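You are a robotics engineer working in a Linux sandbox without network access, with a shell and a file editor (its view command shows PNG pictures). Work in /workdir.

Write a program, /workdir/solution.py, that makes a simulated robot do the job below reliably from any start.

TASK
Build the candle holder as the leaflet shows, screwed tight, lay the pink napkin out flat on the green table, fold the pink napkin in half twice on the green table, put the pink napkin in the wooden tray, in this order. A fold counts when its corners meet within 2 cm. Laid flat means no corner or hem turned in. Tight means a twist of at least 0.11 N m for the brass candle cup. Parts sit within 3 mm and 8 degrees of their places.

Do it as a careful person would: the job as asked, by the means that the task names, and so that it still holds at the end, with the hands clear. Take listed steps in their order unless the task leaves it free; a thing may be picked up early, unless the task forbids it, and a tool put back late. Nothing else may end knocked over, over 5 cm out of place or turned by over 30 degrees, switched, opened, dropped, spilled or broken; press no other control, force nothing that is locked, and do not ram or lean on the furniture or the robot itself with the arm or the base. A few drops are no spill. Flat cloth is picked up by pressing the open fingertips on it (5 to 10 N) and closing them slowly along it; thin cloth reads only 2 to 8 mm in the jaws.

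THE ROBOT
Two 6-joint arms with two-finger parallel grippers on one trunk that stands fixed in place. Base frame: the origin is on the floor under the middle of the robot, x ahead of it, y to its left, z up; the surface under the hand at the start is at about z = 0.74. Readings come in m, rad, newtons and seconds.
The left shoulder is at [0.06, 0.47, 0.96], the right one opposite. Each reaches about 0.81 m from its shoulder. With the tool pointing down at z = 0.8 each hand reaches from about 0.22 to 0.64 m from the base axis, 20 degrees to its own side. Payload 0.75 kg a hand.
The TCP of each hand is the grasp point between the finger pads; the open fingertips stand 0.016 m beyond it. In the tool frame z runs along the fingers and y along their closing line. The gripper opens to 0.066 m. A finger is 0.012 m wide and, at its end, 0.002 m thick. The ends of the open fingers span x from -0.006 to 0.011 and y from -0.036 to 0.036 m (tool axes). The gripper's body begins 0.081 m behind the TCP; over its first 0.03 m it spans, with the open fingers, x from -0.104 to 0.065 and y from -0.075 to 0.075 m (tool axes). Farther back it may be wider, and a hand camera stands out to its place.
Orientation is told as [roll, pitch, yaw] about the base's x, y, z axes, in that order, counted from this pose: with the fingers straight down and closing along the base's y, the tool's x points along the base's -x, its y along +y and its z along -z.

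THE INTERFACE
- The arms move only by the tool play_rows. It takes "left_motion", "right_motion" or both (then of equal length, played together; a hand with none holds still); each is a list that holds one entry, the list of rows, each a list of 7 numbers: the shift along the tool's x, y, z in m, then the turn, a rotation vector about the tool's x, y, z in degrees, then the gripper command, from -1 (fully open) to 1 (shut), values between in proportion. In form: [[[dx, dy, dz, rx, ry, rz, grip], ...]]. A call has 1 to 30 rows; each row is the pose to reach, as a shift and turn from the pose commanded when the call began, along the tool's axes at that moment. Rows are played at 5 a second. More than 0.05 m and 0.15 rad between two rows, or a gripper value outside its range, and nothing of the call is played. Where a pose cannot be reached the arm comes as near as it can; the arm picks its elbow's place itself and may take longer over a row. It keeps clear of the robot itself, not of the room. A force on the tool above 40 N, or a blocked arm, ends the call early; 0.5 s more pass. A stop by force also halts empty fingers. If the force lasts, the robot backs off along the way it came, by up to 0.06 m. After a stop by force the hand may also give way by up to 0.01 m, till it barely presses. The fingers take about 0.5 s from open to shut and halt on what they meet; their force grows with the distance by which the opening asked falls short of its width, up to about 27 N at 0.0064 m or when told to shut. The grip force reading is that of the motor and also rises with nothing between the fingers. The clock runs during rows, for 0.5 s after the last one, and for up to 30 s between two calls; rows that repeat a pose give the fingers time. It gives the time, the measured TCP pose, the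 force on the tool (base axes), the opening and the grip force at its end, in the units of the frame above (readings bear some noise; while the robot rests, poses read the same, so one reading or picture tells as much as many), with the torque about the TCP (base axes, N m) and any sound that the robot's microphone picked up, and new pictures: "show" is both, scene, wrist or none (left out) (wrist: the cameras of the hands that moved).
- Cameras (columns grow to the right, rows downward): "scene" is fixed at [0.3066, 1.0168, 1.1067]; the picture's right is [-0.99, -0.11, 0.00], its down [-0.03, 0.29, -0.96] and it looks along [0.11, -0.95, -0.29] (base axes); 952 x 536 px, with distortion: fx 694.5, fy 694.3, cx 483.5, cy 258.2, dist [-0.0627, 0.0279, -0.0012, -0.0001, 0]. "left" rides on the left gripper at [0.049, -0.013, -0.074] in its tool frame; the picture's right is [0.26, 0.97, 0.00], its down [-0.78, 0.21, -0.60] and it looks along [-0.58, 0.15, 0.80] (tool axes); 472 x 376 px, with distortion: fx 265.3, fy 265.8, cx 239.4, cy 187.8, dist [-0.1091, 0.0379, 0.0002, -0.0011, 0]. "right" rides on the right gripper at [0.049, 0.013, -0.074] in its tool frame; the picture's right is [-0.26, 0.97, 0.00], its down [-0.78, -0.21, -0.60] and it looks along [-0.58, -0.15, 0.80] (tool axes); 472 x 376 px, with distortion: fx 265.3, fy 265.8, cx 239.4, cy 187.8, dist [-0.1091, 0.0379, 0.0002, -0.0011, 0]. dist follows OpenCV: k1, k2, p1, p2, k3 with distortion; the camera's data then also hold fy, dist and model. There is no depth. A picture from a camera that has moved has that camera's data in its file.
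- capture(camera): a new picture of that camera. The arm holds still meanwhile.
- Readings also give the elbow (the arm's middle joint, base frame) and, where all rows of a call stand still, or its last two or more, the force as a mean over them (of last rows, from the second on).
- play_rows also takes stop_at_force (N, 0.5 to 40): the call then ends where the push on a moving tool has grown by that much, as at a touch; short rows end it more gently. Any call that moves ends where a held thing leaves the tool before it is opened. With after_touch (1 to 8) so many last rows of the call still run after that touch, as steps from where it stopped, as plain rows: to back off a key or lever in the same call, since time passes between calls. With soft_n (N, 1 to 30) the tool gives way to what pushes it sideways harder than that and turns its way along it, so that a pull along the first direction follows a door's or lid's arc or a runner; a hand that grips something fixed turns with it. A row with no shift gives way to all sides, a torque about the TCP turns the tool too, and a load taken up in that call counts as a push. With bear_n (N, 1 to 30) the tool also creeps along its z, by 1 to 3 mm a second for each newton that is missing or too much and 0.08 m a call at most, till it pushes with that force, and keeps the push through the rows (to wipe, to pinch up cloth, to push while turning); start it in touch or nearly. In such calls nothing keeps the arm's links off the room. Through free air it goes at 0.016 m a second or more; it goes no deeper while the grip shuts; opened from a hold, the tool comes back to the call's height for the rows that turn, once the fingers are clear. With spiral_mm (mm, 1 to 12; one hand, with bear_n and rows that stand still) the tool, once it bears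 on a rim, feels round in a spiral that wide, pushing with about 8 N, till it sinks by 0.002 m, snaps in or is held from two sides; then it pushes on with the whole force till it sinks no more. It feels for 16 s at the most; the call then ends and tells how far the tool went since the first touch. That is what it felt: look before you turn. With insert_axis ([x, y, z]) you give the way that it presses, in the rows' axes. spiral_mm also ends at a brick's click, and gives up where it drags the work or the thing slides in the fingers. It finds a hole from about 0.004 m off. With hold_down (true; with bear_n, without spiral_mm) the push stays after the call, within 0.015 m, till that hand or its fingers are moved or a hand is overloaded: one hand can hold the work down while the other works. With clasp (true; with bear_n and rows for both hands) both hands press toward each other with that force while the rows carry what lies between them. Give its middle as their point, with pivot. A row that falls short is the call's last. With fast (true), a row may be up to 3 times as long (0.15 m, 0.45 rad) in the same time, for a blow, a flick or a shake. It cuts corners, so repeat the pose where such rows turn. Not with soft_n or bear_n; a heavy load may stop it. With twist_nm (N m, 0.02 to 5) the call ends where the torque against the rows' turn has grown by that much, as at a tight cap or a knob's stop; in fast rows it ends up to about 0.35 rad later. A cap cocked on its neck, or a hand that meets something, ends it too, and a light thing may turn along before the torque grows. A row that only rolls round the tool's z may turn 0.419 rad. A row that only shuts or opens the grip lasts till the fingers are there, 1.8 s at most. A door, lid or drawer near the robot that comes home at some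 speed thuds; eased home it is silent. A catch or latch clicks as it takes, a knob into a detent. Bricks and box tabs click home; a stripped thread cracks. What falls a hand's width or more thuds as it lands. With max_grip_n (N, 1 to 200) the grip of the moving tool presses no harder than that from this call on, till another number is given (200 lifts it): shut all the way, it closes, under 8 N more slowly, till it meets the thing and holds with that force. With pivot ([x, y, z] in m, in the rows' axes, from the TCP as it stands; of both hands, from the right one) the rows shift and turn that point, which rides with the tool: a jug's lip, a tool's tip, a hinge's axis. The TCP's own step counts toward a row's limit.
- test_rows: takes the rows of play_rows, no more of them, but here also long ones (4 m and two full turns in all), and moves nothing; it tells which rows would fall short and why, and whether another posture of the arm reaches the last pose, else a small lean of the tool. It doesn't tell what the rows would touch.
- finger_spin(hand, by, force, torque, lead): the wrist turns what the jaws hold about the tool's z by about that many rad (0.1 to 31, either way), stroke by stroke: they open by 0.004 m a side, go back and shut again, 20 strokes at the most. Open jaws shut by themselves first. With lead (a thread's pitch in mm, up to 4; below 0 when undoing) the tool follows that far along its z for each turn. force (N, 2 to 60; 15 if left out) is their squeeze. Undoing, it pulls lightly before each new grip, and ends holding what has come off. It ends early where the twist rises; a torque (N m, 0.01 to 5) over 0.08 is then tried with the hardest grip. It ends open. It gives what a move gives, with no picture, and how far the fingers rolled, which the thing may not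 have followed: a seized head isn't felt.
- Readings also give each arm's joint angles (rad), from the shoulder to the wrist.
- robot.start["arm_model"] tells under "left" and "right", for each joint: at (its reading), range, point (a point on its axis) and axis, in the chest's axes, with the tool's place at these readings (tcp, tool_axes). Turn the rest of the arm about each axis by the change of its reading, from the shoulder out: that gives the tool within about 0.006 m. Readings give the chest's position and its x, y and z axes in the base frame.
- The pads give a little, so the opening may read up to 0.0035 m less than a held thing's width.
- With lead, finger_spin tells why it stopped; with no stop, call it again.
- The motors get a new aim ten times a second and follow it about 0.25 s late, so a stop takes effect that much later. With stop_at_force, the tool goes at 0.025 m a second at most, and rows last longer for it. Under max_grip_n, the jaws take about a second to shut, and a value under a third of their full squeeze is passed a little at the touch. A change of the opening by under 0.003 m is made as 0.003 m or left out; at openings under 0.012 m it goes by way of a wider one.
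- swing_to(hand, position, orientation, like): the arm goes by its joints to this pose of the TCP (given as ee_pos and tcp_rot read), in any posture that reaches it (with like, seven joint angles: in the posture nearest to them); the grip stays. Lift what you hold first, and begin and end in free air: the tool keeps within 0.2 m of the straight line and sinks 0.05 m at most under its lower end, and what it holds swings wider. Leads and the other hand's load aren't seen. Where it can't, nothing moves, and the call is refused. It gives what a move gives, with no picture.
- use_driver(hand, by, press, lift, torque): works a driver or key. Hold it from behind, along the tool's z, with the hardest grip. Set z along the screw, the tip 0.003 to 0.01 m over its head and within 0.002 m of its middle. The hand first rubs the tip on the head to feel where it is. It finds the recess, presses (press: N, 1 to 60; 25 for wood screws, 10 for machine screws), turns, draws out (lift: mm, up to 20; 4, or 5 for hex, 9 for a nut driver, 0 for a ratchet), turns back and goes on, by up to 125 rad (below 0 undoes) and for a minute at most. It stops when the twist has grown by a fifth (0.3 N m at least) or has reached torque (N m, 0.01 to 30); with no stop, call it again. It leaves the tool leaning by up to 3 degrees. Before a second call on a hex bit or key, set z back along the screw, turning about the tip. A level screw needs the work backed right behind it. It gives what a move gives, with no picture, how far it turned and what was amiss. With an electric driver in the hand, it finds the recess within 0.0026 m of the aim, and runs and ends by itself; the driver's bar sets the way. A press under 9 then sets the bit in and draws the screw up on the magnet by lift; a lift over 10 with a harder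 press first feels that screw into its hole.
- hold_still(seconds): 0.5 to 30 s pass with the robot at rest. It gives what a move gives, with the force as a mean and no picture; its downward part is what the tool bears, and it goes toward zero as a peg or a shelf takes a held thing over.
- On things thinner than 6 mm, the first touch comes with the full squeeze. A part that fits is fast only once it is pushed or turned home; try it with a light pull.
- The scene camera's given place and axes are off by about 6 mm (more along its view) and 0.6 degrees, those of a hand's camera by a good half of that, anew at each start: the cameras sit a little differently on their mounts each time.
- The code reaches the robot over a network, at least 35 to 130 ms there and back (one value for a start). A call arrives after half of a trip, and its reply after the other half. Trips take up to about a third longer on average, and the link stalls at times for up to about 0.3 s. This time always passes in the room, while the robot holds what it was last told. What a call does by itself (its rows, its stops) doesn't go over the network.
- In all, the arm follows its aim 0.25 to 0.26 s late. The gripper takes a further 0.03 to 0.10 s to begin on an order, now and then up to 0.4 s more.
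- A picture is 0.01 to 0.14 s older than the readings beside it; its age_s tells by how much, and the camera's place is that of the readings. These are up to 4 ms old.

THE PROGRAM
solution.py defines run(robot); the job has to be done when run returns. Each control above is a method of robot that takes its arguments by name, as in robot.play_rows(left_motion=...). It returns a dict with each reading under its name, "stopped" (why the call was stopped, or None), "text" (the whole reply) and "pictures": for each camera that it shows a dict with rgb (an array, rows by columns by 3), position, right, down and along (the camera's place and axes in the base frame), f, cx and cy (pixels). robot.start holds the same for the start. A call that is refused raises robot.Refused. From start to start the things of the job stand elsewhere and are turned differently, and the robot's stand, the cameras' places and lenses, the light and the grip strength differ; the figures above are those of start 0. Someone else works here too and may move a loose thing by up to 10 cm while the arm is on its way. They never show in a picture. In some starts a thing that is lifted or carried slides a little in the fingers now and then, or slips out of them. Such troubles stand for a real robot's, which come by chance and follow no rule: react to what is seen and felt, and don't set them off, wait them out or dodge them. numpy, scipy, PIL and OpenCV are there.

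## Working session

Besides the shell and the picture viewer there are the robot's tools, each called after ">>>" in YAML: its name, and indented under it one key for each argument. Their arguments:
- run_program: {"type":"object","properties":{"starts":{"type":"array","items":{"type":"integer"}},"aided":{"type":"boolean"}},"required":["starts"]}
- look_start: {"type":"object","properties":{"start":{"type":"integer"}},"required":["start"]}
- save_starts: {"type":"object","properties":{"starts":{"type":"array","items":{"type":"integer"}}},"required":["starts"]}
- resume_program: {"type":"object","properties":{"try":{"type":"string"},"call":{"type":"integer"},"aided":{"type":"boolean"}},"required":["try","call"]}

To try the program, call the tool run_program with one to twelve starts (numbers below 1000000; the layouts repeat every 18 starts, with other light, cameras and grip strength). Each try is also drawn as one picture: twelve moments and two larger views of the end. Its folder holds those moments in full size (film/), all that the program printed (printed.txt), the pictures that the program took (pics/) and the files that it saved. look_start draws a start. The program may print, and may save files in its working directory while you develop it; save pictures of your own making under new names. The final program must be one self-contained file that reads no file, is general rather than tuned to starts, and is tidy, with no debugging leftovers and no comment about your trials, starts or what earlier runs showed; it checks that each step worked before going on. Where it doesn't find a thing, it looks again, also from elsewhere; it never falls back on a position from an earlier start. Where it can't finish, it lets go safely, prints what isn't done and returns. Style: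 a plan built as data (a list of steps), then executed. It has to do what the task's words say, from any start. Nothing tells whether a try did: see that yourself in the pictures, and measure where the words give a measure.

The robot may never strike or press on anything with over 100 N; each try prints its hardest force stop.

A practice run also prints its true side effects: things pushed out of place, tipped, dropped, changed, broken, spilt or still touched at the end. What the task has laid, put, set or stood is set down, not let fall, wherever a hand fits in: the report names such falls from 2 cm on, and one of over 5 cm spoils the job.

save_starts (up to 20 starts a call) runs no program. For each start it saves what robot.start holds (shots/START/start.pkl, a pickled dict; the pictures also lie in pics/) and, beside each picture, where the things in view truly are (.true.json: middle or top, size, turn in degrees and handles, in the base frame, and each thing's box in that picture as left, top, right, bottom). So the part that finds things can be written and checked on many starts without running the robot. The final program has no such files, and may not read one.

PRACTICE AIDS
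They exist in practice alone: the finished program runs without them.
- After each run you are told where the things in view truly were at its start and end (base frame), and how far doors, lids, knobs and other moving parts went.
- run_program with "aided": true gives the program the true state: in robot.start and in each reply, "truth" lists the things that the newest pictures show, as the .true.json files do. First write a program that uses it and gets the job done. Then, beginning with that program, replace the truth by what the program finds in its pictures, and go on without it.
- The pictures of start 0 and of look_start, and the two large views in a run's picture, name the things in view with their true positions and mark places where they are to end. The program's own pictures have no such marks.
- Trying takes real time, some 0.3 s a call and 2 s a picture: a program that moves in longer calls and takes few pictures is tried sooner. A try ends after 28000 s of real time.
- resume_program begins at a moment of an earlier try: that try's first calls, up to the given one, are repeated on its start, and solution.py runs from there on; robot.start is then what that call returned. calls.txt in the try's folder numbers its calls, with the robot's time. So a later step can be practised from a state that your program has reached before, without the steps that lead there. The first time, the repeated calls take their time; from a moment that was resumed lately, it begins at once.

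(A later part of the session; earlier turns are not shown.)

```bash
cd /workdir && ls -la . src dev runs && cat src/10_geometry.py && cat src/20_robot.py
```

```text
.:
total 88
drwxr-xr-x 10 agent agent  4096 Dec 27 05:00 .
drwxr-xr-x 22 root  root   4096 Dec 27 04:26 ..
drwxr-xr-x  2 agent agent  4096 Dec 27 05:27 __pycache__
drwxr-xr-x  3 agent agent  4096 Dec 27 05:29 dev
drwxr-xr-x  2 agent agent  4096 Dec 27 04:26 pics
drwxr-xr-x 23 agent agent  4096 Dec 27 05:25 runs
drwxr-xr-x 20 agent agent  4096 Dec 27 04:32 shots
-rw-r--r--  1 agent agent 45952 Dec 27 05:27 solution.py
drwxr-xr-x  2 agent agent  4096 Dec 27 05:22 src
drwxr-xr-x  3 agent agent  4096 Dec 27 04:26 start0
drwxr-xr-x 12 agent agent  4096 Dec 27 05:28 v

dev:
total 152
drwxr-xr-x  3 agent agent 4096 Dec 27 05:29 .
drwxr-xr-x 10 agent agent 4096 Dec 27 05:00 ..
-rw-r--r--  1 agent agent 3753 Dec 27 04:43 ba.py
-rw-r--r--  1 agent agent 4180 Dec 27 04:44 ba2.py
-rw-r--r--  1 agent agent 2263 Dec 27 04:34 base0.py
-rw-r--r--  1 agent agent 2075 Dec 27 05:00 c1.py
-rw-r--r--  1 agent agent 1804 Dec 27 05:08 c2.py
-rw-r--r--  1 agent agent 4525 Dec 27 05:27 c3.py
drwxr-xr-x  2 agent agent 4096 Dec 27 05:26 cal
-rw-r--r--  1 agent agent  546 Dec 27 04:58 cal15.pkl
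-rw-r--r--  1 agent agent  546 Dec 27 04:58 cal16.pkl
-rw-r--r--  1 agent agent  546 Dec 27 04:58 cal2.pkl
-rw-r--r--  1 agent agent  546 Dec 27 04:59 cal6.pkl
-rw-r--r--  1 agent agent  429 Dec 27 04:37 camu.py
-rw-r--r--  1 agent agent 4394 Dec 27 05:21 devtools.py
-rw-r--r--  1 agent agent  990 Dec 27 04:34 e1.py
-rw-r--r--  1 agent agent 1138 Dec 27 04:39 e2.py
-rw-r--r--  1 agent agent 4096 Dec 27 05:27 fake.py
-rw-r--r--  1 agent agent 1868 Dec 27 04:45 fr.py
-rw-r--r--  1 agent agent  194 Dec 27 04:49 lib.py
-rwxr-xr-x  1 agent agent  118 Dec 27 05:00 mk.sh
-rw-r--r--  1 agent agent  879 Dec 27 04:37 mont.py
-rw-r--r--  1 agent agent  793 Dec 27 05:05 show.py
-rw-r--r--  1 agent agent  849 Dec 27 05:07 t1.py
-rw-r--r--  1 agent agent  804 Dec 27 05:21 t10.py
-rw-r--r--  1 agent agent 1226 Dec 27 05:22 t11.py
-rw-r--r--  1 agent agent  287 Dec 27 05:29 t12.py
-rw-r--r--  1 agent agent 1023 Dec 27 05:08 t2.py
-rw-r--r--  1 agent agent  347 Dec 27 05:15 t3.py
-rw-r--r--  1 agent agent 1264 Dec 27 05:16 t4.py
-rw-r--r--  1 agent agent 2347 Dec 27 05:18 t5.py
-rw-r--r--  1 agent agent 2626 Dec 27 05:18 t6.py
-rw-r--r--  1 agent agent 2702 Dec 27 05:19 t7.py
-rw-r--r--  1 agent agent  755 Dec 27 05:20 t8.py
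-rw-r--r--  1 agent agent 1327 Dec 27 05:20 t9.py

runs:
total 92
drwxr-xr-x 23 agent agent 4096 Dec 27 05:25 .
drwxr-xr-x 10 agent agent 4096 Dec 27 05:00 ..
drwxr-xr-x  4 agent agent 4096 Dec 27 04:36 002_start0
drwxr-xr-x  4 agent agent 4096 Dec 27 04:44 003_start15
drwxr-xr-x  4 agent agent 4096 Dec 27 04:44 003_start16
drwxr-xr-x  4 agent agent 4096 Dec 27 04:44 003_start2
drwxr-xr-x  4 agent agent 4096 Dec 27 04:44 003_start6
drwxr-xr-x  4 agent agent 4096 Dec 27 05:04 004_start10
drwxr-xr-x  4 agent agent 4096 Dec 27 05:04 004_start11
drwxr-xr-x  4 agent agent 4096 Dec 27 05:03 004_start13
drwxr-xr-x  4 agent agent 4096 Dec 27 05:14 005_start10
drwxr-xr-x  4 agent agent 4096 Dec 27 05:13 005_start11
drwxr-xr-x  4 agent agent 4096 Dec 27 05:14 005_start13
drwxr-xr-x  4 agent agent 4096 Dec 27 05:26 006_start1
drwxr-xr-x  4 agent agent 4096 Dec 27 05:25 006_start10
drwxr-xr-x  4 agent agent 4096 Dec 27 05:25 006_start11
drwxr-xr-x  4 agent agent 4096 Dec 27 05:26 006_start12
drwxr-xr-x  4 agent agent 4096 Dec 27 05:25 006_start13
drwxr-xr-x  4 agent agent 4096 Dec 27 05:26 006_start2
drwxr-xr-x  4 agent agent 4096 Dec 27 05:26 006_start3
drwxr-xr-x  4 agent agent 4096 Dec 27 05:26 006_start4
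drwxr-xr-x  4 agent agent 4096 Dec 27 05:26 006_start6
drwxr-xr-x  4 agent agent 4096 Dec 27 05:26 006_start8

src:
total 56
drwxr-xr-x  2 agent agent  4096 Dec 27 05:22 .
drwxr-xr-x 10 agent agent  4096 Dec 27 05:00 ..
-rw-r--r--  1 agent agent  3072 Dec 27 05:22 10_geometry.py
-rw-r--r--  1 agent agent 13815 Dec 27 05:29 20_robot.py
-rw-r--r--  1 agent agent 12424 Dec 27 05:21 30_calibration.py
-rw-r--r--  1 agent agent  4585 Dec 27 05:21 40_seeing.py
-rw-r--r--  1 agent agent  3859 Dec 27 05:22 60_napkin_seeing.py
import math

import cv2
import numpy as np

TABLE_Z = 0.74          # height of the table top
TIP = 0.016             # the fingertips stand this far beyond the TCP
OPENING = 0.066         # widest gap of the fingers
DOWN = np.diag([-1.0, 1.0, -1.0])
UP = np.array([0.0, 0.0, 1.0])


class Failed(Exception):
    """A step could not be done."""


# --------------------------------------------------------------------------------------------
# Geometry
# --------------------------------------------------------------------------------------------

def norm(v):
    return float(np.linalg.norm(v))


def unit(v):
    return np.asarray(v, float) / max(norm(v), 1e-12)


def turn(vector):
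    """Rotation matrix of a rotation vector."""
    return cv2.Rodrigues(np.array(vector, float))[0]


def turn_of(matrix):
    """Rotation vector of a rotation matrix."""
    skew = np.array([matrix[2, 1] - matrix[1, 2], matrix[0, 2] - matrix[2, 0], matrix[1, 0] - matrix[0, 1]]) / 2
    cosine = (np.trace(matrix) - 1) / 2
    if cosine < -0.99:
        return cv2.Rodrigues(np.array(matrix))[0].ravel()
    return unit(skew) * math.atan2(norm(skew), cosine)


def wrap(angle):
    return (angle + math.pi) % (2 * math.pi) - math.pi


def heading(v):
    return math.atan2(v[1], v[0])


def toward(angle):
    return np.array([math.cos(angle), math.sin(angle)])


def across(v):
    """The plane vector turned a quarter turn to the left."""
    return np.array([-v[1], v[0]])


def at(xy, height=0.0):
    """The point at this height over the table."""
    return np.array([xy[0], xy[1], TABLE_Z + height])


def attitude(yaw, lean=0.0):
    """Tool orientation: fingers down, closing across the heading yaw, their tips leaning out along it."""
    return turn(UP * yaw) @ turn([0, -lean, 0]) @ DOWN


def yaw_of(rot):
    return heading(rot[:2, 1]) - math.pi / 2


def between(a, b, share):
    """The pose a share of the way from pose a to pose b."""
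    return a[0] + share * (b[0] - a[0]), turn(share * turn_of(b[1] @ a[1].T)) @ a[1]


class Box:
    """A box: its middle, its axes as columns, and its half sizes along them."""

    def __init__(self, middle, axes, half):
        self.middle, self.axes, self.half = np.array(middle, float), np.array(axes, float), np.array(half, float)

    def gap(self, other):
        """The widest slab that fits between the two boxes; below zero where they overlap."""
        normals = np.r_[self.axes.T, other.axes.T, np.cross(self.axes.T[:, None], other.axes.T).reshape(-1, 3)]
        lengths = np.linalg.norm(normals, axis=1)
        normals = normals[lengths > 1e-3] / lengths[lengths > 1e-3, None]
        return float((np.abs(normals @ (other.middle - self.middle)) - np.abs(normals @ self.axes) @ self.half
                      - np.abs(normals @ other.axes) @ other.half).max())


def hand_box(pose):
    """The gripper's body and wrist, with the TCP at this pose."""
    return Box(pose[0] + pose[1] @ [-0.0195, 0, -0.135], pose[1], [0.0845, 0.075, 0.06])


def raised(pose, height):
    return pose[0] + UP * height, pose[1]


# --------------------------------------------------------------------------------------------
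# Arms and cameras
# --------------------------------------------------------------------------------------------

class Arm:
    """One arm: its kinematics, the errors of its readings, and its last state."""

    JOINTS = [0, 1, 3, 4, 5, 6]
    UPPER_ARM = 0.306
    FOREARM = 0.3
    HAND = 0.2          # from the wrist to the TCP
    REACH = 0.588       # from the shoulder to the wrist, a little short of a stretched elbow
    SAG = np.array([0, 0.04, 0.023, 0.035, 0.05, 0])                    # rad a joint gives per metre of the hand's lever
    STICK = np.array([0.0032, 0.0090, 0.0068, 0.001, 0.001, 0.004])     # rad a joint trails its command, for friction

    def __init__(self, name, start):
        model = start["arm_model"][name]
        self.name = name
        self.side = 1 if name == "left" else -1
        self.base = np.array(start["chest position"])
        self.axes = np.array([unit(model["axis"][j]) for j in self.JOINTS])
        self.points = np.array(model["point"])[self.JOINTS]
        self.zero = np.array(model["at"])[self.JOINTS]
        self.limits = np.array(model["range"])[self.JOINTS]
        self.tcp = np.array(model["tcp"])
        left, _, right = np.linalg.svd(np.array(model["tool_axes"]).T)
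        self.tool = left @ right
        self.shoulder = self.base + self.points[1]
        self.offsets = np.zeros(6)      # true joint angles less their readings
        self.shift = np.zeros(3)        # what the whole arm stands off its told place
        self.mount = np.zeros(6)        # the camera's shift on its mount and its turn about the fingertips
        self.table = np.zeros(3)        # the table's colour in the camera
        self.lead = np.zeros(6)         # how far each joint's command is ahead of it
        self.read(start)
        self.aim = self.q
        self.grip = grip_for(self.width)
        self.resync()

    def chain(self, q):
        """Joint axes, points on them, and the tool's position and orientation at these angles."""
        rot, pos, axes, points = np.eye(3), self.base, [], []
        for axis, point, angle in zip(self.axes, self.points, q - self.zero):
            axes.append(rot @ axis)
            points.append(rot @ point + pos)
            rot = rot @ turn(axis * angle)
            pos = points[-1] - rot @ point
        return np.array(axes), np.array(points), rot @ self.tcp + pos, rot @ self.tool

    def solve(self, pos, rot, q):
        """Joint angles near q that put the tool at this pose, or as near to it as they get."""
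        for _ in range(40):
            axes, points, now_pos, now_rot = self.chain(q)
            miss = np.r_[pos - now_pos, turn_of(rot @ now_rot.T)]
            if np.abs(miss).max() < 2e-6:
                break
            jacobian = np.c_[np.cross(axes, now_pos - points), axes].T
            step = np.linalg.solve(jacobian.T @ jacobian + 1e-5 * np.eye(6), jacobian.T @ miss)
            q = q + step * min(1.0, 0.3 / max(np.abs(step).max(), 1e-9))
            q[2] = max(q[2], self.limits[2, 0] + 0.1)
        return q

    def read(self, reply):
        roll, pitch, yaw = reply[self.name + "_tcp_rot"]
        rot = turn([0, 0, yaw]) @ turn([0, pitch, 0]) @ turn([roll, 0, 0]) @ DOWN
        self.reading = (np.array(reply[self.name + "_ee_pos"]), rot)
        self.q = self.solve(*self.reading, np.array(reply[self.name + "_joint angles"])[self.JOINTS])
        self.width = reply[self.name + "_width"]
        self.force = np.array(reply.get(self.name + "_mean force", reply[self.name + "_force"]))
        self.torque = np.array(reply[self.name + "_torque"])

    def sag(self, q):
        axes, points, tcp, tool = self.chain(q)
        return self.SAG * np.cross(axes, tcp - 0.09 * tool[:, 2] - points)[:, 2]

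    def resync(self):
        """Reckon the commanded orientation, along whose axes rows are told, from the reading."""
        self.commanded = self.chain(self.q + self.sag(self.q))[3]

    @property
    def pose(self):
        """Where the tool truly is."""
        pos, rot = self.chain(self.q + self.offsets)[2:]
        return pos + self.shift, rot

    @property
    def pos(self):
        return self.pose[0]

    @property
    def rot(self):
        return self.pose[1]

    @property
    def tip(self):
        pos, rot = self.pose
        return pos + TIP * rot[:, 2]

    def wrist_angles(self, pos, rot):
        """The forearm's roll and the wrist's pitch and roll at this pose; None if it is too far or too near."""
        line = pos - self.HAND * rot[:, 2] - self.shoulder - self.shift
        if not 0.22 < norm(line) < self.REACH:
            return None
        hinge = unit(np.cross(UP, line))
        bend = math.acos((self.FOREARM ** 2 + line @ line - self.UPPER_ARM ** 2) / (2 * self.FOREARM * norm(line)))
        forearm = turn(hinge * bend) @ unit(line)
        wrist = np.cross(forearm, rot[:, 2])
        return (math.atan2(np.cross(hinge, wrist) @ forearm, hinge @ wrist),
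                math.atan2(norm(wrist), forearm @ rot[:, 2]),
                math.atan2(np.cross(wrist, rot[:, 1]) @ rot[:, 2], wrist @ rot[:, 1]))

    def reaches(self, pos, rot):
        """Whether the pose is in reach, with the wrist well away from its stops and from being straight."""
        angles = self.wrist_angles(pos, rot)
        return angles is not None and abs(angles[0]) < 1.45 and 0.3 < angles[1] < 2.0 and abs(angles[2]) < 2.9

    def bearing(self, xy):
        return heading(np.asarray(xy)[:2] - self.shoulder[:2])

    def leaning(self, tip, yaw, most=0.8):
        """The most upright pose that puts the fingertips at tip with this yaw, or None."""
        for lean in np.arange(0, most + 0.001, 0.025):
            rot = attitude(yaw, lean)
            if self.reaches(tip - TIP * rot[:, 2], rot):
                return tip - TIP * rot[:, 2], rot
        return None

    def reaching(self, tip, rot, most=1.25):
        """The pose with the fingertips at tip that is tilted least from rot, outward, to be in reach; or None."""
        hinge = np.r_[-across(toward(self.bearing(tip))), 0]
        for tilt in np.arange(0, most + 0.001, 0.025):
            tilted = turn(hinge * tilt) @ rot
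            if self.reaches(tip - TIP * tilted[:, 2], tilted):
                return tip - TIP * tilted[:, 2], tilted
        return None

    def rows(self, poses, grips):
        """The rows that lead through these true poses, each joint being led by what its friction holds back."""
        q, lead, rows = self.q, self.lead, []
        start = self.chain(q + self.sag(q) + lead)[2:]
        turned_at = q
        for pose, grip in zip(poses, grips):
            q = self.solve(pose[0] - self.shift, pose[1], q + self.offsets) - self.offsets
            moves = np.abs(q - turned_at) > 0.0012
            lead = np.where(moves, self.STICK * np.sign(q - turned_at), lead)
            turned_at = np.where(moves, q, turned_at)
            pos, rot = self.chain(q + self.sag(q) + lead)[2:]
            shift = self.commanded.T @ (pos - start[0])
            swing = self.commanded.T @ turn_of(rot @ start[1].T)
            rows.append([*shift, *np.degrees(swing), grip])
        self.aim = q + lead
        return rows


def grip_for(width):
    """The gripper command for this gap."""
    return float(np.clip(1 - 2 * width / OPENING, -1, 1))


class View:
    """A picture with its camera. The place of a hand's camera follows that arm's calibration."""

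    def __init__(self, picture, arm=None):
        self.rgb = np.ascontiguousarray(picture["rgb"])
        self.size = np.array(self.rgb.shape[1::-1])
        self.matrix = np.array([[picture["f"], 0, picture["cx"]],
                                [0, picture.get("fy", picture["f"]), picture["cy"]], [0, 0, 1.0]])
        self.dist = np.array(picture.get("dist", np.zeros(5)), float)
        left, _, right = np.linalg.svd(np.stack([picture[k] for k in ("right", "down", "along")], 1))
        self.told = (np.array(picture["position"], float), left @ right)
        self.arm = arm
        if arm:
            self.joints = arm.chain(arm.q)
            self.width = arm.width
        self.place()

    def placed(self, offsets, mount):
        """The camera's pose, given these errors of the joints and of its mount."""
        axes, points, tcp, tool = self.joints
        tip, twist = tcp + TIP * tool[:, 2], turn(tool @ mount[3:])
        pos, rot = tip + twist @ (self.told[0] - tip) + tool @ mount[:3], twist @ self.told[1]
        for j in range(5, -1, -1):
            swing = turn(axes[j] * offsets[j])
            pos, rot = points[j] + swing @ (pos - points[j]), swing @ rot
        return pos + self.arm.shift, rot

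    def place(self):
        arm = self.arm
        self.pos, self.rot = self.placed(arm.offsets, arm.mount) if arm else self.told

    def project(self, points):
        """Pixels of base-frame points; far outside the picture for what the camera cannot see."""
        local = (np.asarray(points, float) - self.pos) @ self.rot
        flat = local[..., :2] / np.maximum(local[..., 2:], 1e-6)
        x, y = flat[..., 0], flat[..., 1]
        r2 = np.minimum(x * x + y * y, 4.0)
        k1, k2, p1, p2, k3 = self.dist
        gain = 1 + r2 * (k1 + r2 * (k2 + r2 * k3))
        u = x * gain + 2 * p1 * x * y + p2 * (r2 + 2 * x * x)
        v = y * gain + p1 * (r2 + 2 * y * y) + 2 * p2 * x * y
        pixels = np.stack([u, v], -1) * np.diag(self.matrix)[:2] + self.matrix[:2, 2]
        return np.where(r2[..., None] < 4.0, pixels, -1e4)

    def local_rays(self, pixels):
        pixels = np.asarray(pixels, float)
        flat = cv2.undistortPoints(pixels.reshape(-1, 1, 2), self.matrix, self.dist)[:, 0]
        rays = np.c_[flat, np.ones(len(flat))]
        return (rays / np.linalg.norm(rays, axis=1, keepdims=True)).reshape(*pixels.shape[:-1], 3)

    def rays(self, pixels):
        return self.local_rays(pixels) @ self.rot.T

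    def ground(self, pixels, height=0.0):
        """Where the rays of these pixels meet the level at this height over the table."""
        rays = self.rays(pixels)
        return self.pos + rays * ((TABLE_Z + height - self.pos[2]) / np.minimum(rays[..., 2:], -1e-3))

    def sample(self, image, points):
        """Values of an image of this view at the pixels of a 2-D array of points."""
        pixels = self.project(points).astype(np.float32)
        return cv2.remap(image, pixels[..., 0], pixels[..., 1], cv2.INTER_LINEAR)


class Body:
    """The robot's two arms, moved in true base-frame poses."""

    def __init__(self, robot):
        self.robot = robot
        self.left, self.right = self.arms = [Arm(name, robot.start) for name in ("left", "right")]
        self.reply = robot.start

    def take(self, reply):
        self.reply = reply
        for arm in self.arms:
            arm.read(reply)
        return reply

    def view(self, arm=None):
        """A new picture from an arm's camera, or from the scene camera."""
        name = arm.name if arm else "scene"
        return View(self.robot.capture(camera=name)["pictures"][name], arm)

    def play(self, rows, **options):
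        """Play rows, given for each arm; tells why the call was stopped, or None."""
        motions = {arm.name + "_motion": [np.array(own, float).tolist()] for arm, own in rows.items()}
        stopped = self.take(self.robot.play_rows(**motions, **options))["stopped"]
        for arm, own in rows.items():
            swing = np.radians(own[-1][3:6])
            arm.grip = own[-1][6]
            arm.commanded = arm.commanded @ turn(swing)
            if stopped and norm(swing) > 0.02:
                arm.resync()
        return stopped

    def move(self, paths, speed=0.2, grip=None, rest=0, **options):
        """Move arms together along straight legs through their lists of poses, equal in number."""
        poses = {arm: [] for arm in paths}
        last = {arm: arm.pose for arm in paths}
        for leg in zip(*paths.values()):
            goal = dict(zip(paths, leg))
            count = max(max(norm(goal[arm][0] - last[arm][0]) * 5 / speed,
                            norm(turn_of(goal[arm][1] @ last[arm][1].T)) / 0.11) for arm in paths)
            count = max(1, math.ceil(count))
            for arm in paths:
                poses[arm] += [between(last[arm], goal[arm], (k + 1) / count) for k in range(count)]
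            last = goal
        for arm in paths:
            poses[arm] += [poses[arm][-1]] * rest
        total = len(next(iter(poses.values())))
        size = math.ceil(total / math.ceil(total / 30))
        for first in range(0, total, size):
            rows = {arm: arm.rows(own[first:first + size], [arm.grip if grip is None else grip] * size)
                    for arm, own in poses.items()}
            stopped = self.play(rows, **options)
            for arm in paths:
                arm.lead = np.zeros(6) if stopped else np.clip(arm.aim - arm.q, -arm.STICK, arm.STICK)
            if stopped:
                return stopped
        return None

    def go(self, arm, *path, **options):
        return self.move({arm: path}, **options)

    def still(self, arms, grips, **options):
        """Rows that only work the fingers."""
        return self.play({arm: [[0, 0, 0, 0, 0, 0, grip] for grip in grips] for arm in arms}, **options)

    def settle(self, goals, within=0.001, tries=4):
        """Bring arms to their poses against the friction of their joints."""
        for _ in range(tries):
            off = {arm: [pose] for arm, pose in goals.items()
                   if norm(pose[0] - arm.pos) > within or norm(turn_of(pose[1] @ arm.rot.T)) > 12 * within}
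            if not off:
                return True
            self.move(off, speed=0.1)
        return False
```

```bash
cd /workdir && cat dev/c3.py && cat dev/fake.py && cat dev/devtools.py && cat dev/mk.sh
```

```text
SKIP_CAL=True
def look(body,centre):
    body.move({a:[(at((max(centre[0]-0.16,0.22),centre[1]+0.24*a.side),0.28),attitude(-1.2*a.side,-0.15))] for a in body.arms},grip=-1,rest=1)
    views=[body.view(a) for a in body.arms]
    n=Napkin(views,centre); t=body.robot.truth['pink napkin']
    cv2.imwrite(f'nap{body.robot.n:03d}.png',draw_napkin(n,t)); say('LOOK',round(n.area/SIDE**2,3),t['lies_open'],t['top_z'],t['own_corners'],[round(float(c.score),2) for c in n.corners[:4]])
    return n
def pinch(body,arm,pose,gap,force=7):
    body.go(arm,raised(pose,0.006),speed=0.1); body.settle({arm:raised(pose,0.006)},0.002,2)
    ax=(arm.commanded.T@-UP).tolist()
    body.still([arm],[grip_for(gap)]*3,bear_n=force,insert_axis=ax)
    f=arm.force[2]; 
    w=np.r_[np.arange(gap-0.005,0.012,-0.005),0,0]
    st=body.still([arm],[grip_for(x) for x in w],bear_n=force,insert_axis=ax)
    say('PINCH',arm.name,'F',f,arm.force[2],'w',arm.width,'tip',arm.tip,'aim',pose[0]+TIP*pose[1][:,2],st)
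    body.view(arm)
def release(body,arms,gap):
    for arm in arms:
        ax=(arm.commanded.T@-UP).tolist()
        body.still([arm],[1,1]+[grip_for(x) for x in np.r_[np.arange(0.015,gap,0.01),gap]],bear_n=4,insert_axis=ax)
def run(robot):
    robot=Recorder(robot); body=Body(robot); L,R=body.arms
    dev_cal(robot,body); key=int(dev_key(robot)); gap=[0.05,0.06][key%2]
    body.view(); tb=robot.start['truth']; tb=[t for t in tb if t['name']=='green table'][0]['top']
    front,y0=tb[0]-0.33,tb[1]-0.02
    centre=np.array(robot.truth['pink napkin']['centre'][:2])
    for it in range(2):
        n=look(body,centre); best=None
        for a in n.corners:
            for b in n.corners:
                arc=((b.index-a.index)%len(n.rim))*0.001
                if a is b or arc>0.37 or a.xy[1]-b.xy[1]<0.15 : continue
                sc=a.score+b.score+2*min(arc,0.3)
                if best is None or sc>best[0]: best=(sc,a,b,arc)
        if best is None: say('no pair'); return
        sc,a,b,arc=best; say('PAIR',a.xy,a.score,b.xy,b.score,'arc',arc)
        grips={}
        for arm,c,hem,other in ((L,a,a.first,a.second),(R,b,b.second,b.first)):
            inward=across(hem)*np.sign(across(hem)@other)
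            xy=c.xy+inward*(0.008+gap/2)+hem*(0.016+max(0,other@hem)*0.06)
            grips[arm]=(xy,heading(hem))
        ps={arm:arm.leaning(at(grips[arm][0]+0.003*toward(grips[arm][1]),0.001),grips[arm][1]) for arm in body.arms}
        if None in ps.values(): say('no opts',grips); return
        one,two=(L,R) if a.score<b.score else (R,L)
        body.go(one,raised(ps[one],0.10),raised(ps[one],0.03),grip=grip_for(gap)); pinch(body,one,ps[one],gap)
        away=unit(np.r_[(one.tip-ps[two][0])[:2],0])
        for lean in np.arange(0,1.0,0.1):
            rot=turn(np.cross(UP,away)*lean)@one.rot; p=(one.tip+UP*0.02+away*0.02*lean-TIP*rot[:,2],rot)
            g=min(hand_box(p).gap(hand_box(raised(ps[two],h))) for h in (0,0.04,0.08))
            if g>0.015: break
        say('lean',lean,g)
        body.go(one,raised(one.pose,0.02),p,speed=0.1,grip=1); say('W',one.width)
        body.go(two,raised(ps[two],0.08),raised(ps[two],0.03),grip=grip_for(gap)); pinch(body,two,ps[two],gap)
        yaws={L:-math.pi/2,R:math.pi/2}
        def both(x,h,sep,lean=0.15): return {arm:arm.reaching(at((x,y0+arm.side*(sep/2-0.003)),h),attitude(yaws[arm],lean)) for arm in body.arms}
        def path(*ps): return {arm:[p[arm] for p in ps] for arm in body.arms}
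        body.move({arm:[raised(arm.pose,0.05)] for arm in body.arms},speed=0.1,grip=1); say('W',L.width,R.width)
        sep=max(norm(L.tip-R.tip),0.25)
        body.move(path(both(front+0.15,0.30,min(sep,0.27),0.4)),speed=0.15); body.view(); say('W',L.width,R.width)
        for sep in (0.27,0.285,0.295)+((0.305,0.315) if it and key%3==0 else ()):
            body.move(path(both(front+0.15,0.30,sep)),speed=0.05); say('STRETCH',sep,round(L.tip[1]-R.tip[1],4),L.force,R.force,L.width,R.width)
        body.view(); say(robot.truth['pink napkin']['own_corners'])
        sep=0.285
        body.move(path(both(front+0.26,0.31,sep),both(front+0.37,0.30,sep)),speed=0.15,rest=2); body.view()
        xe=front+0.02+0.008+gap/2
        body.move(path(*[both(front+0.37+(xe-front-0.37)*s,0.285+(0.02-0.285)*s,sep) for s in (0.1,0.25,0.5,0.75,1)],both(xe,0.008,sep,0)),speed=0.12); body.view()
        release(body,body.arms,gap)
        body.move({arm:[raised(arm.pose,0.08)] for arm in body.arms},speed=0.15)
        centre=np.array([front+0.18,y0])
    look(body,centre)
"""Dry run: python3 fake.py RUN  -> runs solution.py's run() on a kinematic robot over a flat picture of that run's table."""
import sys, os, shutil
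run=sys.argv[1]; key=run.split('_start')[1]
d=f'/workdir/v/fake_start{key}'; shutil.rmtree(d,ignore_errors=True); os.makedirs(d); os.chdir(d)
if os.environ.get('QUIET'): open('.link','w')
exec(open('/workdir/solution.py').read().replace("def run(robot)","def run_(robot)"))
Lg,B0,V0=logged_views('/workdir/runs/'+run); load_cal(B0,key,V0)
wv=[v for v in V0 if v.arm]
sel=[v for v in wv if str(v.n) in sys.argv[2].split(',')] if len(sys.argv)>2 else wv[-2:]
TOP=Map(sel,(0.45,0.1),0.55); TINT=np.where(TOP.known[...,None],TOP.tint,0).astype(np.float32)
class Fake:
    class Refused(Exception): pass
    def __init__(s):
        s.start=Lg[0][2]; s.b=Body(Replay(s.start)); load_cal(s.b,key); s.r=dict(s.start); s.t=0
        s.cmd={a:a.chain(a.q+a.sag(a.q))[2:] for a in s.b.arms}; s.v0={a:View(s.start['pictures'][a.name],a) for a in s.b.arms}
        s.truth=sel[-1].truth; s.slack={a:np.zeros(6) for a in s.b.arms}; s.qc={a:a.q+a.sag(a.q) for a in s.b.arms}
    def put(s,a,pos,rot,grip):
        qc=a.solve(pos,rot,s.qc[a]); p,r=a.chain(qc)[2:]
        if norm(p-pos)>0.003: print('!!! short',a.name,pos,norm(p-pos))
        if (qc<a.limits[:,0]).any() or (qc>a.limits[:,1]).any(): print('!!! limit',a.name,qc)
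        s.slack[a]=np.clip(s.slack[a]+qc-s.qc[a],-1.2*a.STICK,1.2*a.STICK); s.qc[a]=qc
        q=qc-a.sag(qc)-s.slack[a]; p,r=a.chain(q)[2:]
        low=a.chain(q+a.offsets); low=(low[2]+TIP*low[3][:,2])[2]-TABLE_Z
        if low<0: q=a.solve(p-UP*low,r,q); p,r=a.chain(q)[2:]
        m=r@DOWN.T; j=np.array(s.r[a.name+'_joint angles'],float); j[a.JOINTS]=q
        s.r.update({a.name+'_ee_pos':list(p.round(4)),a.name+'_tcp_rot':[math.atan2(m[2,1],m[2,2]),-math.asin(m[2,0]),math.atan2(m[1,0],m[0,0])],a.name+'_joint angles':list(j),a.name+'_width':round(max((1-grip)/2*OPENING,0.002),4)})
        a.read(s.r)
    def reply(s,**kw):
        return {**s.r,'t':s.t,'stopped':None,'text':'','pictures':{},'truth':list(s.truth.values()),**kw}
    def play_rows(s,**kw):
        M={a:np.array(kw[a.name+'_motion'][0]) for a in s.b.arms if a.name+'_motion' in kw}; n=len(next(iter(M.values())))
        assert 1<=n<=30 and all(len(m)==n for m in M.values())
        for a,m in M.items():
            dd=np.diff(np.r_[np.zeros((1,7)),m],axis=0)
            if np.linalg.norm(dd[:,:3],axis=1).max()>0.05 or (np.linalg.norm(np.radians(dd[:,3:6]),axis=1).max()>0.15 and np.abs(m[:,:5]).max()>0): print('!!! REFUSED',np.linalg.norm(dd[:,:3],axis=1).max(),np.linalg.norm(np.radians(dd[:,3:6]),axis=1).max())
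        c0=dict(s.cmd); worst=9
        for k in range(n):
            for a,m in M.items():
                s.cmd[a]=(c0[a][0]+c0[a][1]@m[k,:3],c0[a][1]@turn(np.radians(m[k,3:6]))); s.put(a,*s.cmd[a],m[k,6])
            worst=min(worst,hand_box(s.b.left.pose).gap(hand_box(s.b.right.pose)))
        if worst<0.005: print('!!! hands gap',worst)
        if 'bear_n' in kw:
            for a,m in M.items():
                s.cmd[a]=(s.cmd[a][0]-UP*min(0.08,a.tip[2]-TABLE_Z+0.008),s.cmd[a][1]); s.put(a,*s.cmd[a],m[-1,6])
        s.t+=0.5+0.2*n
        return s.reply()
    def hold_still(s,seconds): s.t+=seconds; return s.reply()
    def capture(s,camera):
        p=dict(s.start['pictures'][camera])
        if camera!='scene':
            a=s.b.left if camera=='left' else s.b.right; v=s.v0[a]; tcp,tool=v.joints[2:]; pos,rot=a.chain(a.q)[2:]; T=rot@tool.T
            p['position']=pos+T@(v.told[0]-tcp); p['right'],p['down'],p['along']=(T@v.told[1]).T
            w=View(p,a); g=w.ground(np.stack(np.meshgrid(np.arange(w.size[0]),np.arange(w.size[1])),-1).astype(float))
            px=((g[...,:2]-TOP.origin)/TOP.step).astype(np.float32); t=cv2.remap(TINT,px[...,1],px[...,0],cv2.INTER_LINEAR)+a.table
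            gg=t[...,2]-(t[...,0]+t[...,1])/3; im=np.clip(np.exp(np.dstack([gg+t[...,0],gg,gg+t[...,1]]))-4,0,255).astype(np.uint8); im[finger_mask(w,0)]=30; p['rgb']=im
        return s.reply(pictures={camera:p})
run_(Fake())
# ---- development only ----
import pickle, time, os, sys
np.set_printoptions(precision=4, suppress=True, linewidth=170)
_LOG=open('dev.txt','w') if os.path.exists('.link') else sys.stdout
def say(*a):
    print(*a,file=_LOG,flush=True)
class Recorder:
    def __init__(s,robot):
        s._r=robot; s.start=robot.start; s.Refused=robot.Refused; s.n=0; s.truth={}; s._t(robot.start)
        s.f=open('log.pkl','wb'); pickle.dump(('start',{},robot.start),s.f); s.t0=time.time(); s.time=robot.start.get('t',0)
    def _t(s,r):
        for t in r.get('truth') or []:
            if 'centre' in t: s.truth[t['name']]=t
    def __getattr__(s,name):
        def call(**kw):
            r=getattr(s._r,name)(**kw); s.n+=1; s._t(r); s.time=r.get('t',s.time)
            r2=dict(r)
            if r.get('pictures'):
                r2['pictures']={c:{**p,'rgb':cv2.imencode('.png',p['rgb'])[1]} for c,p in r['pictures'].items()}
            pickle.dump((name,kw,r2),s.f); s.f.flush()
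            if name!='capture':
                hs=[h for h in('left','right') if h+'_motion' in kw or kw.get('hand')==h]
                say(f"  [{s.n}] t={s.time:.1f} rt={time.time()-s.t0:.0f} {name}",{k:v for k,v in kw.items() if 'motion' not in k} or '',*[f"{h[0]}:{len(kw.get(h+'_motion',[[]])[0])} {r[h+'_ee_pos']} F{r[h+'_force']} Tz{r[h+'_torque'][2]} w{r[h+'_width']}" for h in hs if h+'_ee_pos' in r],(r.get('stopped') or '')[:150],*[l for l in r['text'].split('\n') if ':' not in l[:32] and not l.startswith(('stopped','left joints','right joints'))],*[l for l in r['text'].split('\n') if l.startswith('sound')])
            else: say(f"  [{s.n}] capture {kw['camera']}")
            return r
        return call
def read_log(path):
    out=[]
    with open(path+'/log.pkl','rb') as f:
        while True:
            try: x=pickle.load(f)
            except Exception: break
            if isinstance(x,list): return x
            for p in (x[2].get('pictures') or {}).values():
                if p['rgb'].ndim<3: p['rgb']=cv2.imdecode(p['rgb'],1)
            out.append(x)
    return out
class Replay:
    def __init__(s,start): s.start=start
def logged_views(path):
    L=read_log(path); body=Body(Replay(L[0][2])); V=[]
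    for n,(name,kw,r) in enumerate(L):
        if 'left_ee_pos' in r: body.take(r)
        for c,p in (r.get('pictures') or {}).items():
            v=View(p,{'left':body.left,'right':body.right}.get(c)); v.n=n; v.cam=c; v.truth={t['name']:t for t in r.get('truth') or [] if 'centre' in t}; V.append(v)
    return L,body,V
def dev_key(robot):
    return os.path.basename(os.getcwd()).split('_start')[1].split('_')[0]
def dev_cal(robot, body):
    """calibrate, or load the calibration when resumed"""
    f=f'/workdir/dev/cal/{dev_key(robot)}.pkl'
    if robot.start['t']>0.5 or (os.path.exists(f) and globals().get('SKIP_CAL')):
        for a,c in zip(body.arms,pickle.load(open(f,'rb'))): a.offsets,a.mount,a.shift,a.table=c
        return
    views,spots,share,unsure=calibrate(body); say('cal',len(spots),share,np.degrees(unsure))
    for a in body.arms: say(np.degrees(a.offsets),a.mount)
    pickle.dump([(a.offsets,a.mount,a.shift,a.table) for a in body.arms],open(f,'wb'))
def load_cal(body,key,V=()):
    for a,c in zip(body.arms,pickle.load(open(f'/workdir/dev/cal/{key}.pkl','rb'))): a.offsets,a.mount,a.shift,a.table=c
    for v in V: v.place()
def map_image(top):
    t=top.tint; g=t[...,2]-(t[...,0]+t[...,1])/3
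    im=np.clip(np.exp(np.dstack([g+t[...,1]-0.1,g,g+t[...,0]-0.1]))*150,0,255).astype(np.uint8)*top.known[...,None].astype(np.uint8)
    return np.ascontiguousarray(im[::-1,::-1])
def map_px(top,xy):
    p=(np.asarray(xy)[...,:2]-top.origin)/top.step; n=len(top.xy)
    return np.round(np.stack([n-1-p[...,1],n-1-p[...,0]],-1)).astype(np.int32)
def draw_napkin(nap,truth=None,marks=()):
    top=nap.map; im=map_image(top); P=lambda xy:tuple(int(x) for x in map_px(top,xy))
    cv2.polylines(im,[map_px(top,nap.rim)],True,(255,120,0),1)
    for c in nap.corners:
        for d in (c.first,c.second): cv2.line(im,P(c.xy),P(c.xy+0.02*d),(0,0,0),1)
        cv2.putText(im,f'{c.score:.2f}',P(c.xy-0.02*c.inward+[0,0.012]),0,0.4,(0,0,160),1)
    if truth:
        for k,c in enumerate(truth['own_corners']): cv2.circle(im,P(c),2,(0,255,255),-1); cv2.putText(im,str(k),P(c),0,0.4,(0,255,255),1)
    for m in marks: cv2.circle(im,P(m),3,(0,200,0),-1)
    return im
#!/bin/bash
cd /workdir; cat src/*.py dev/devtools.py dev/$1 > solution.py; python3 -m py_compile solution.py && date
```

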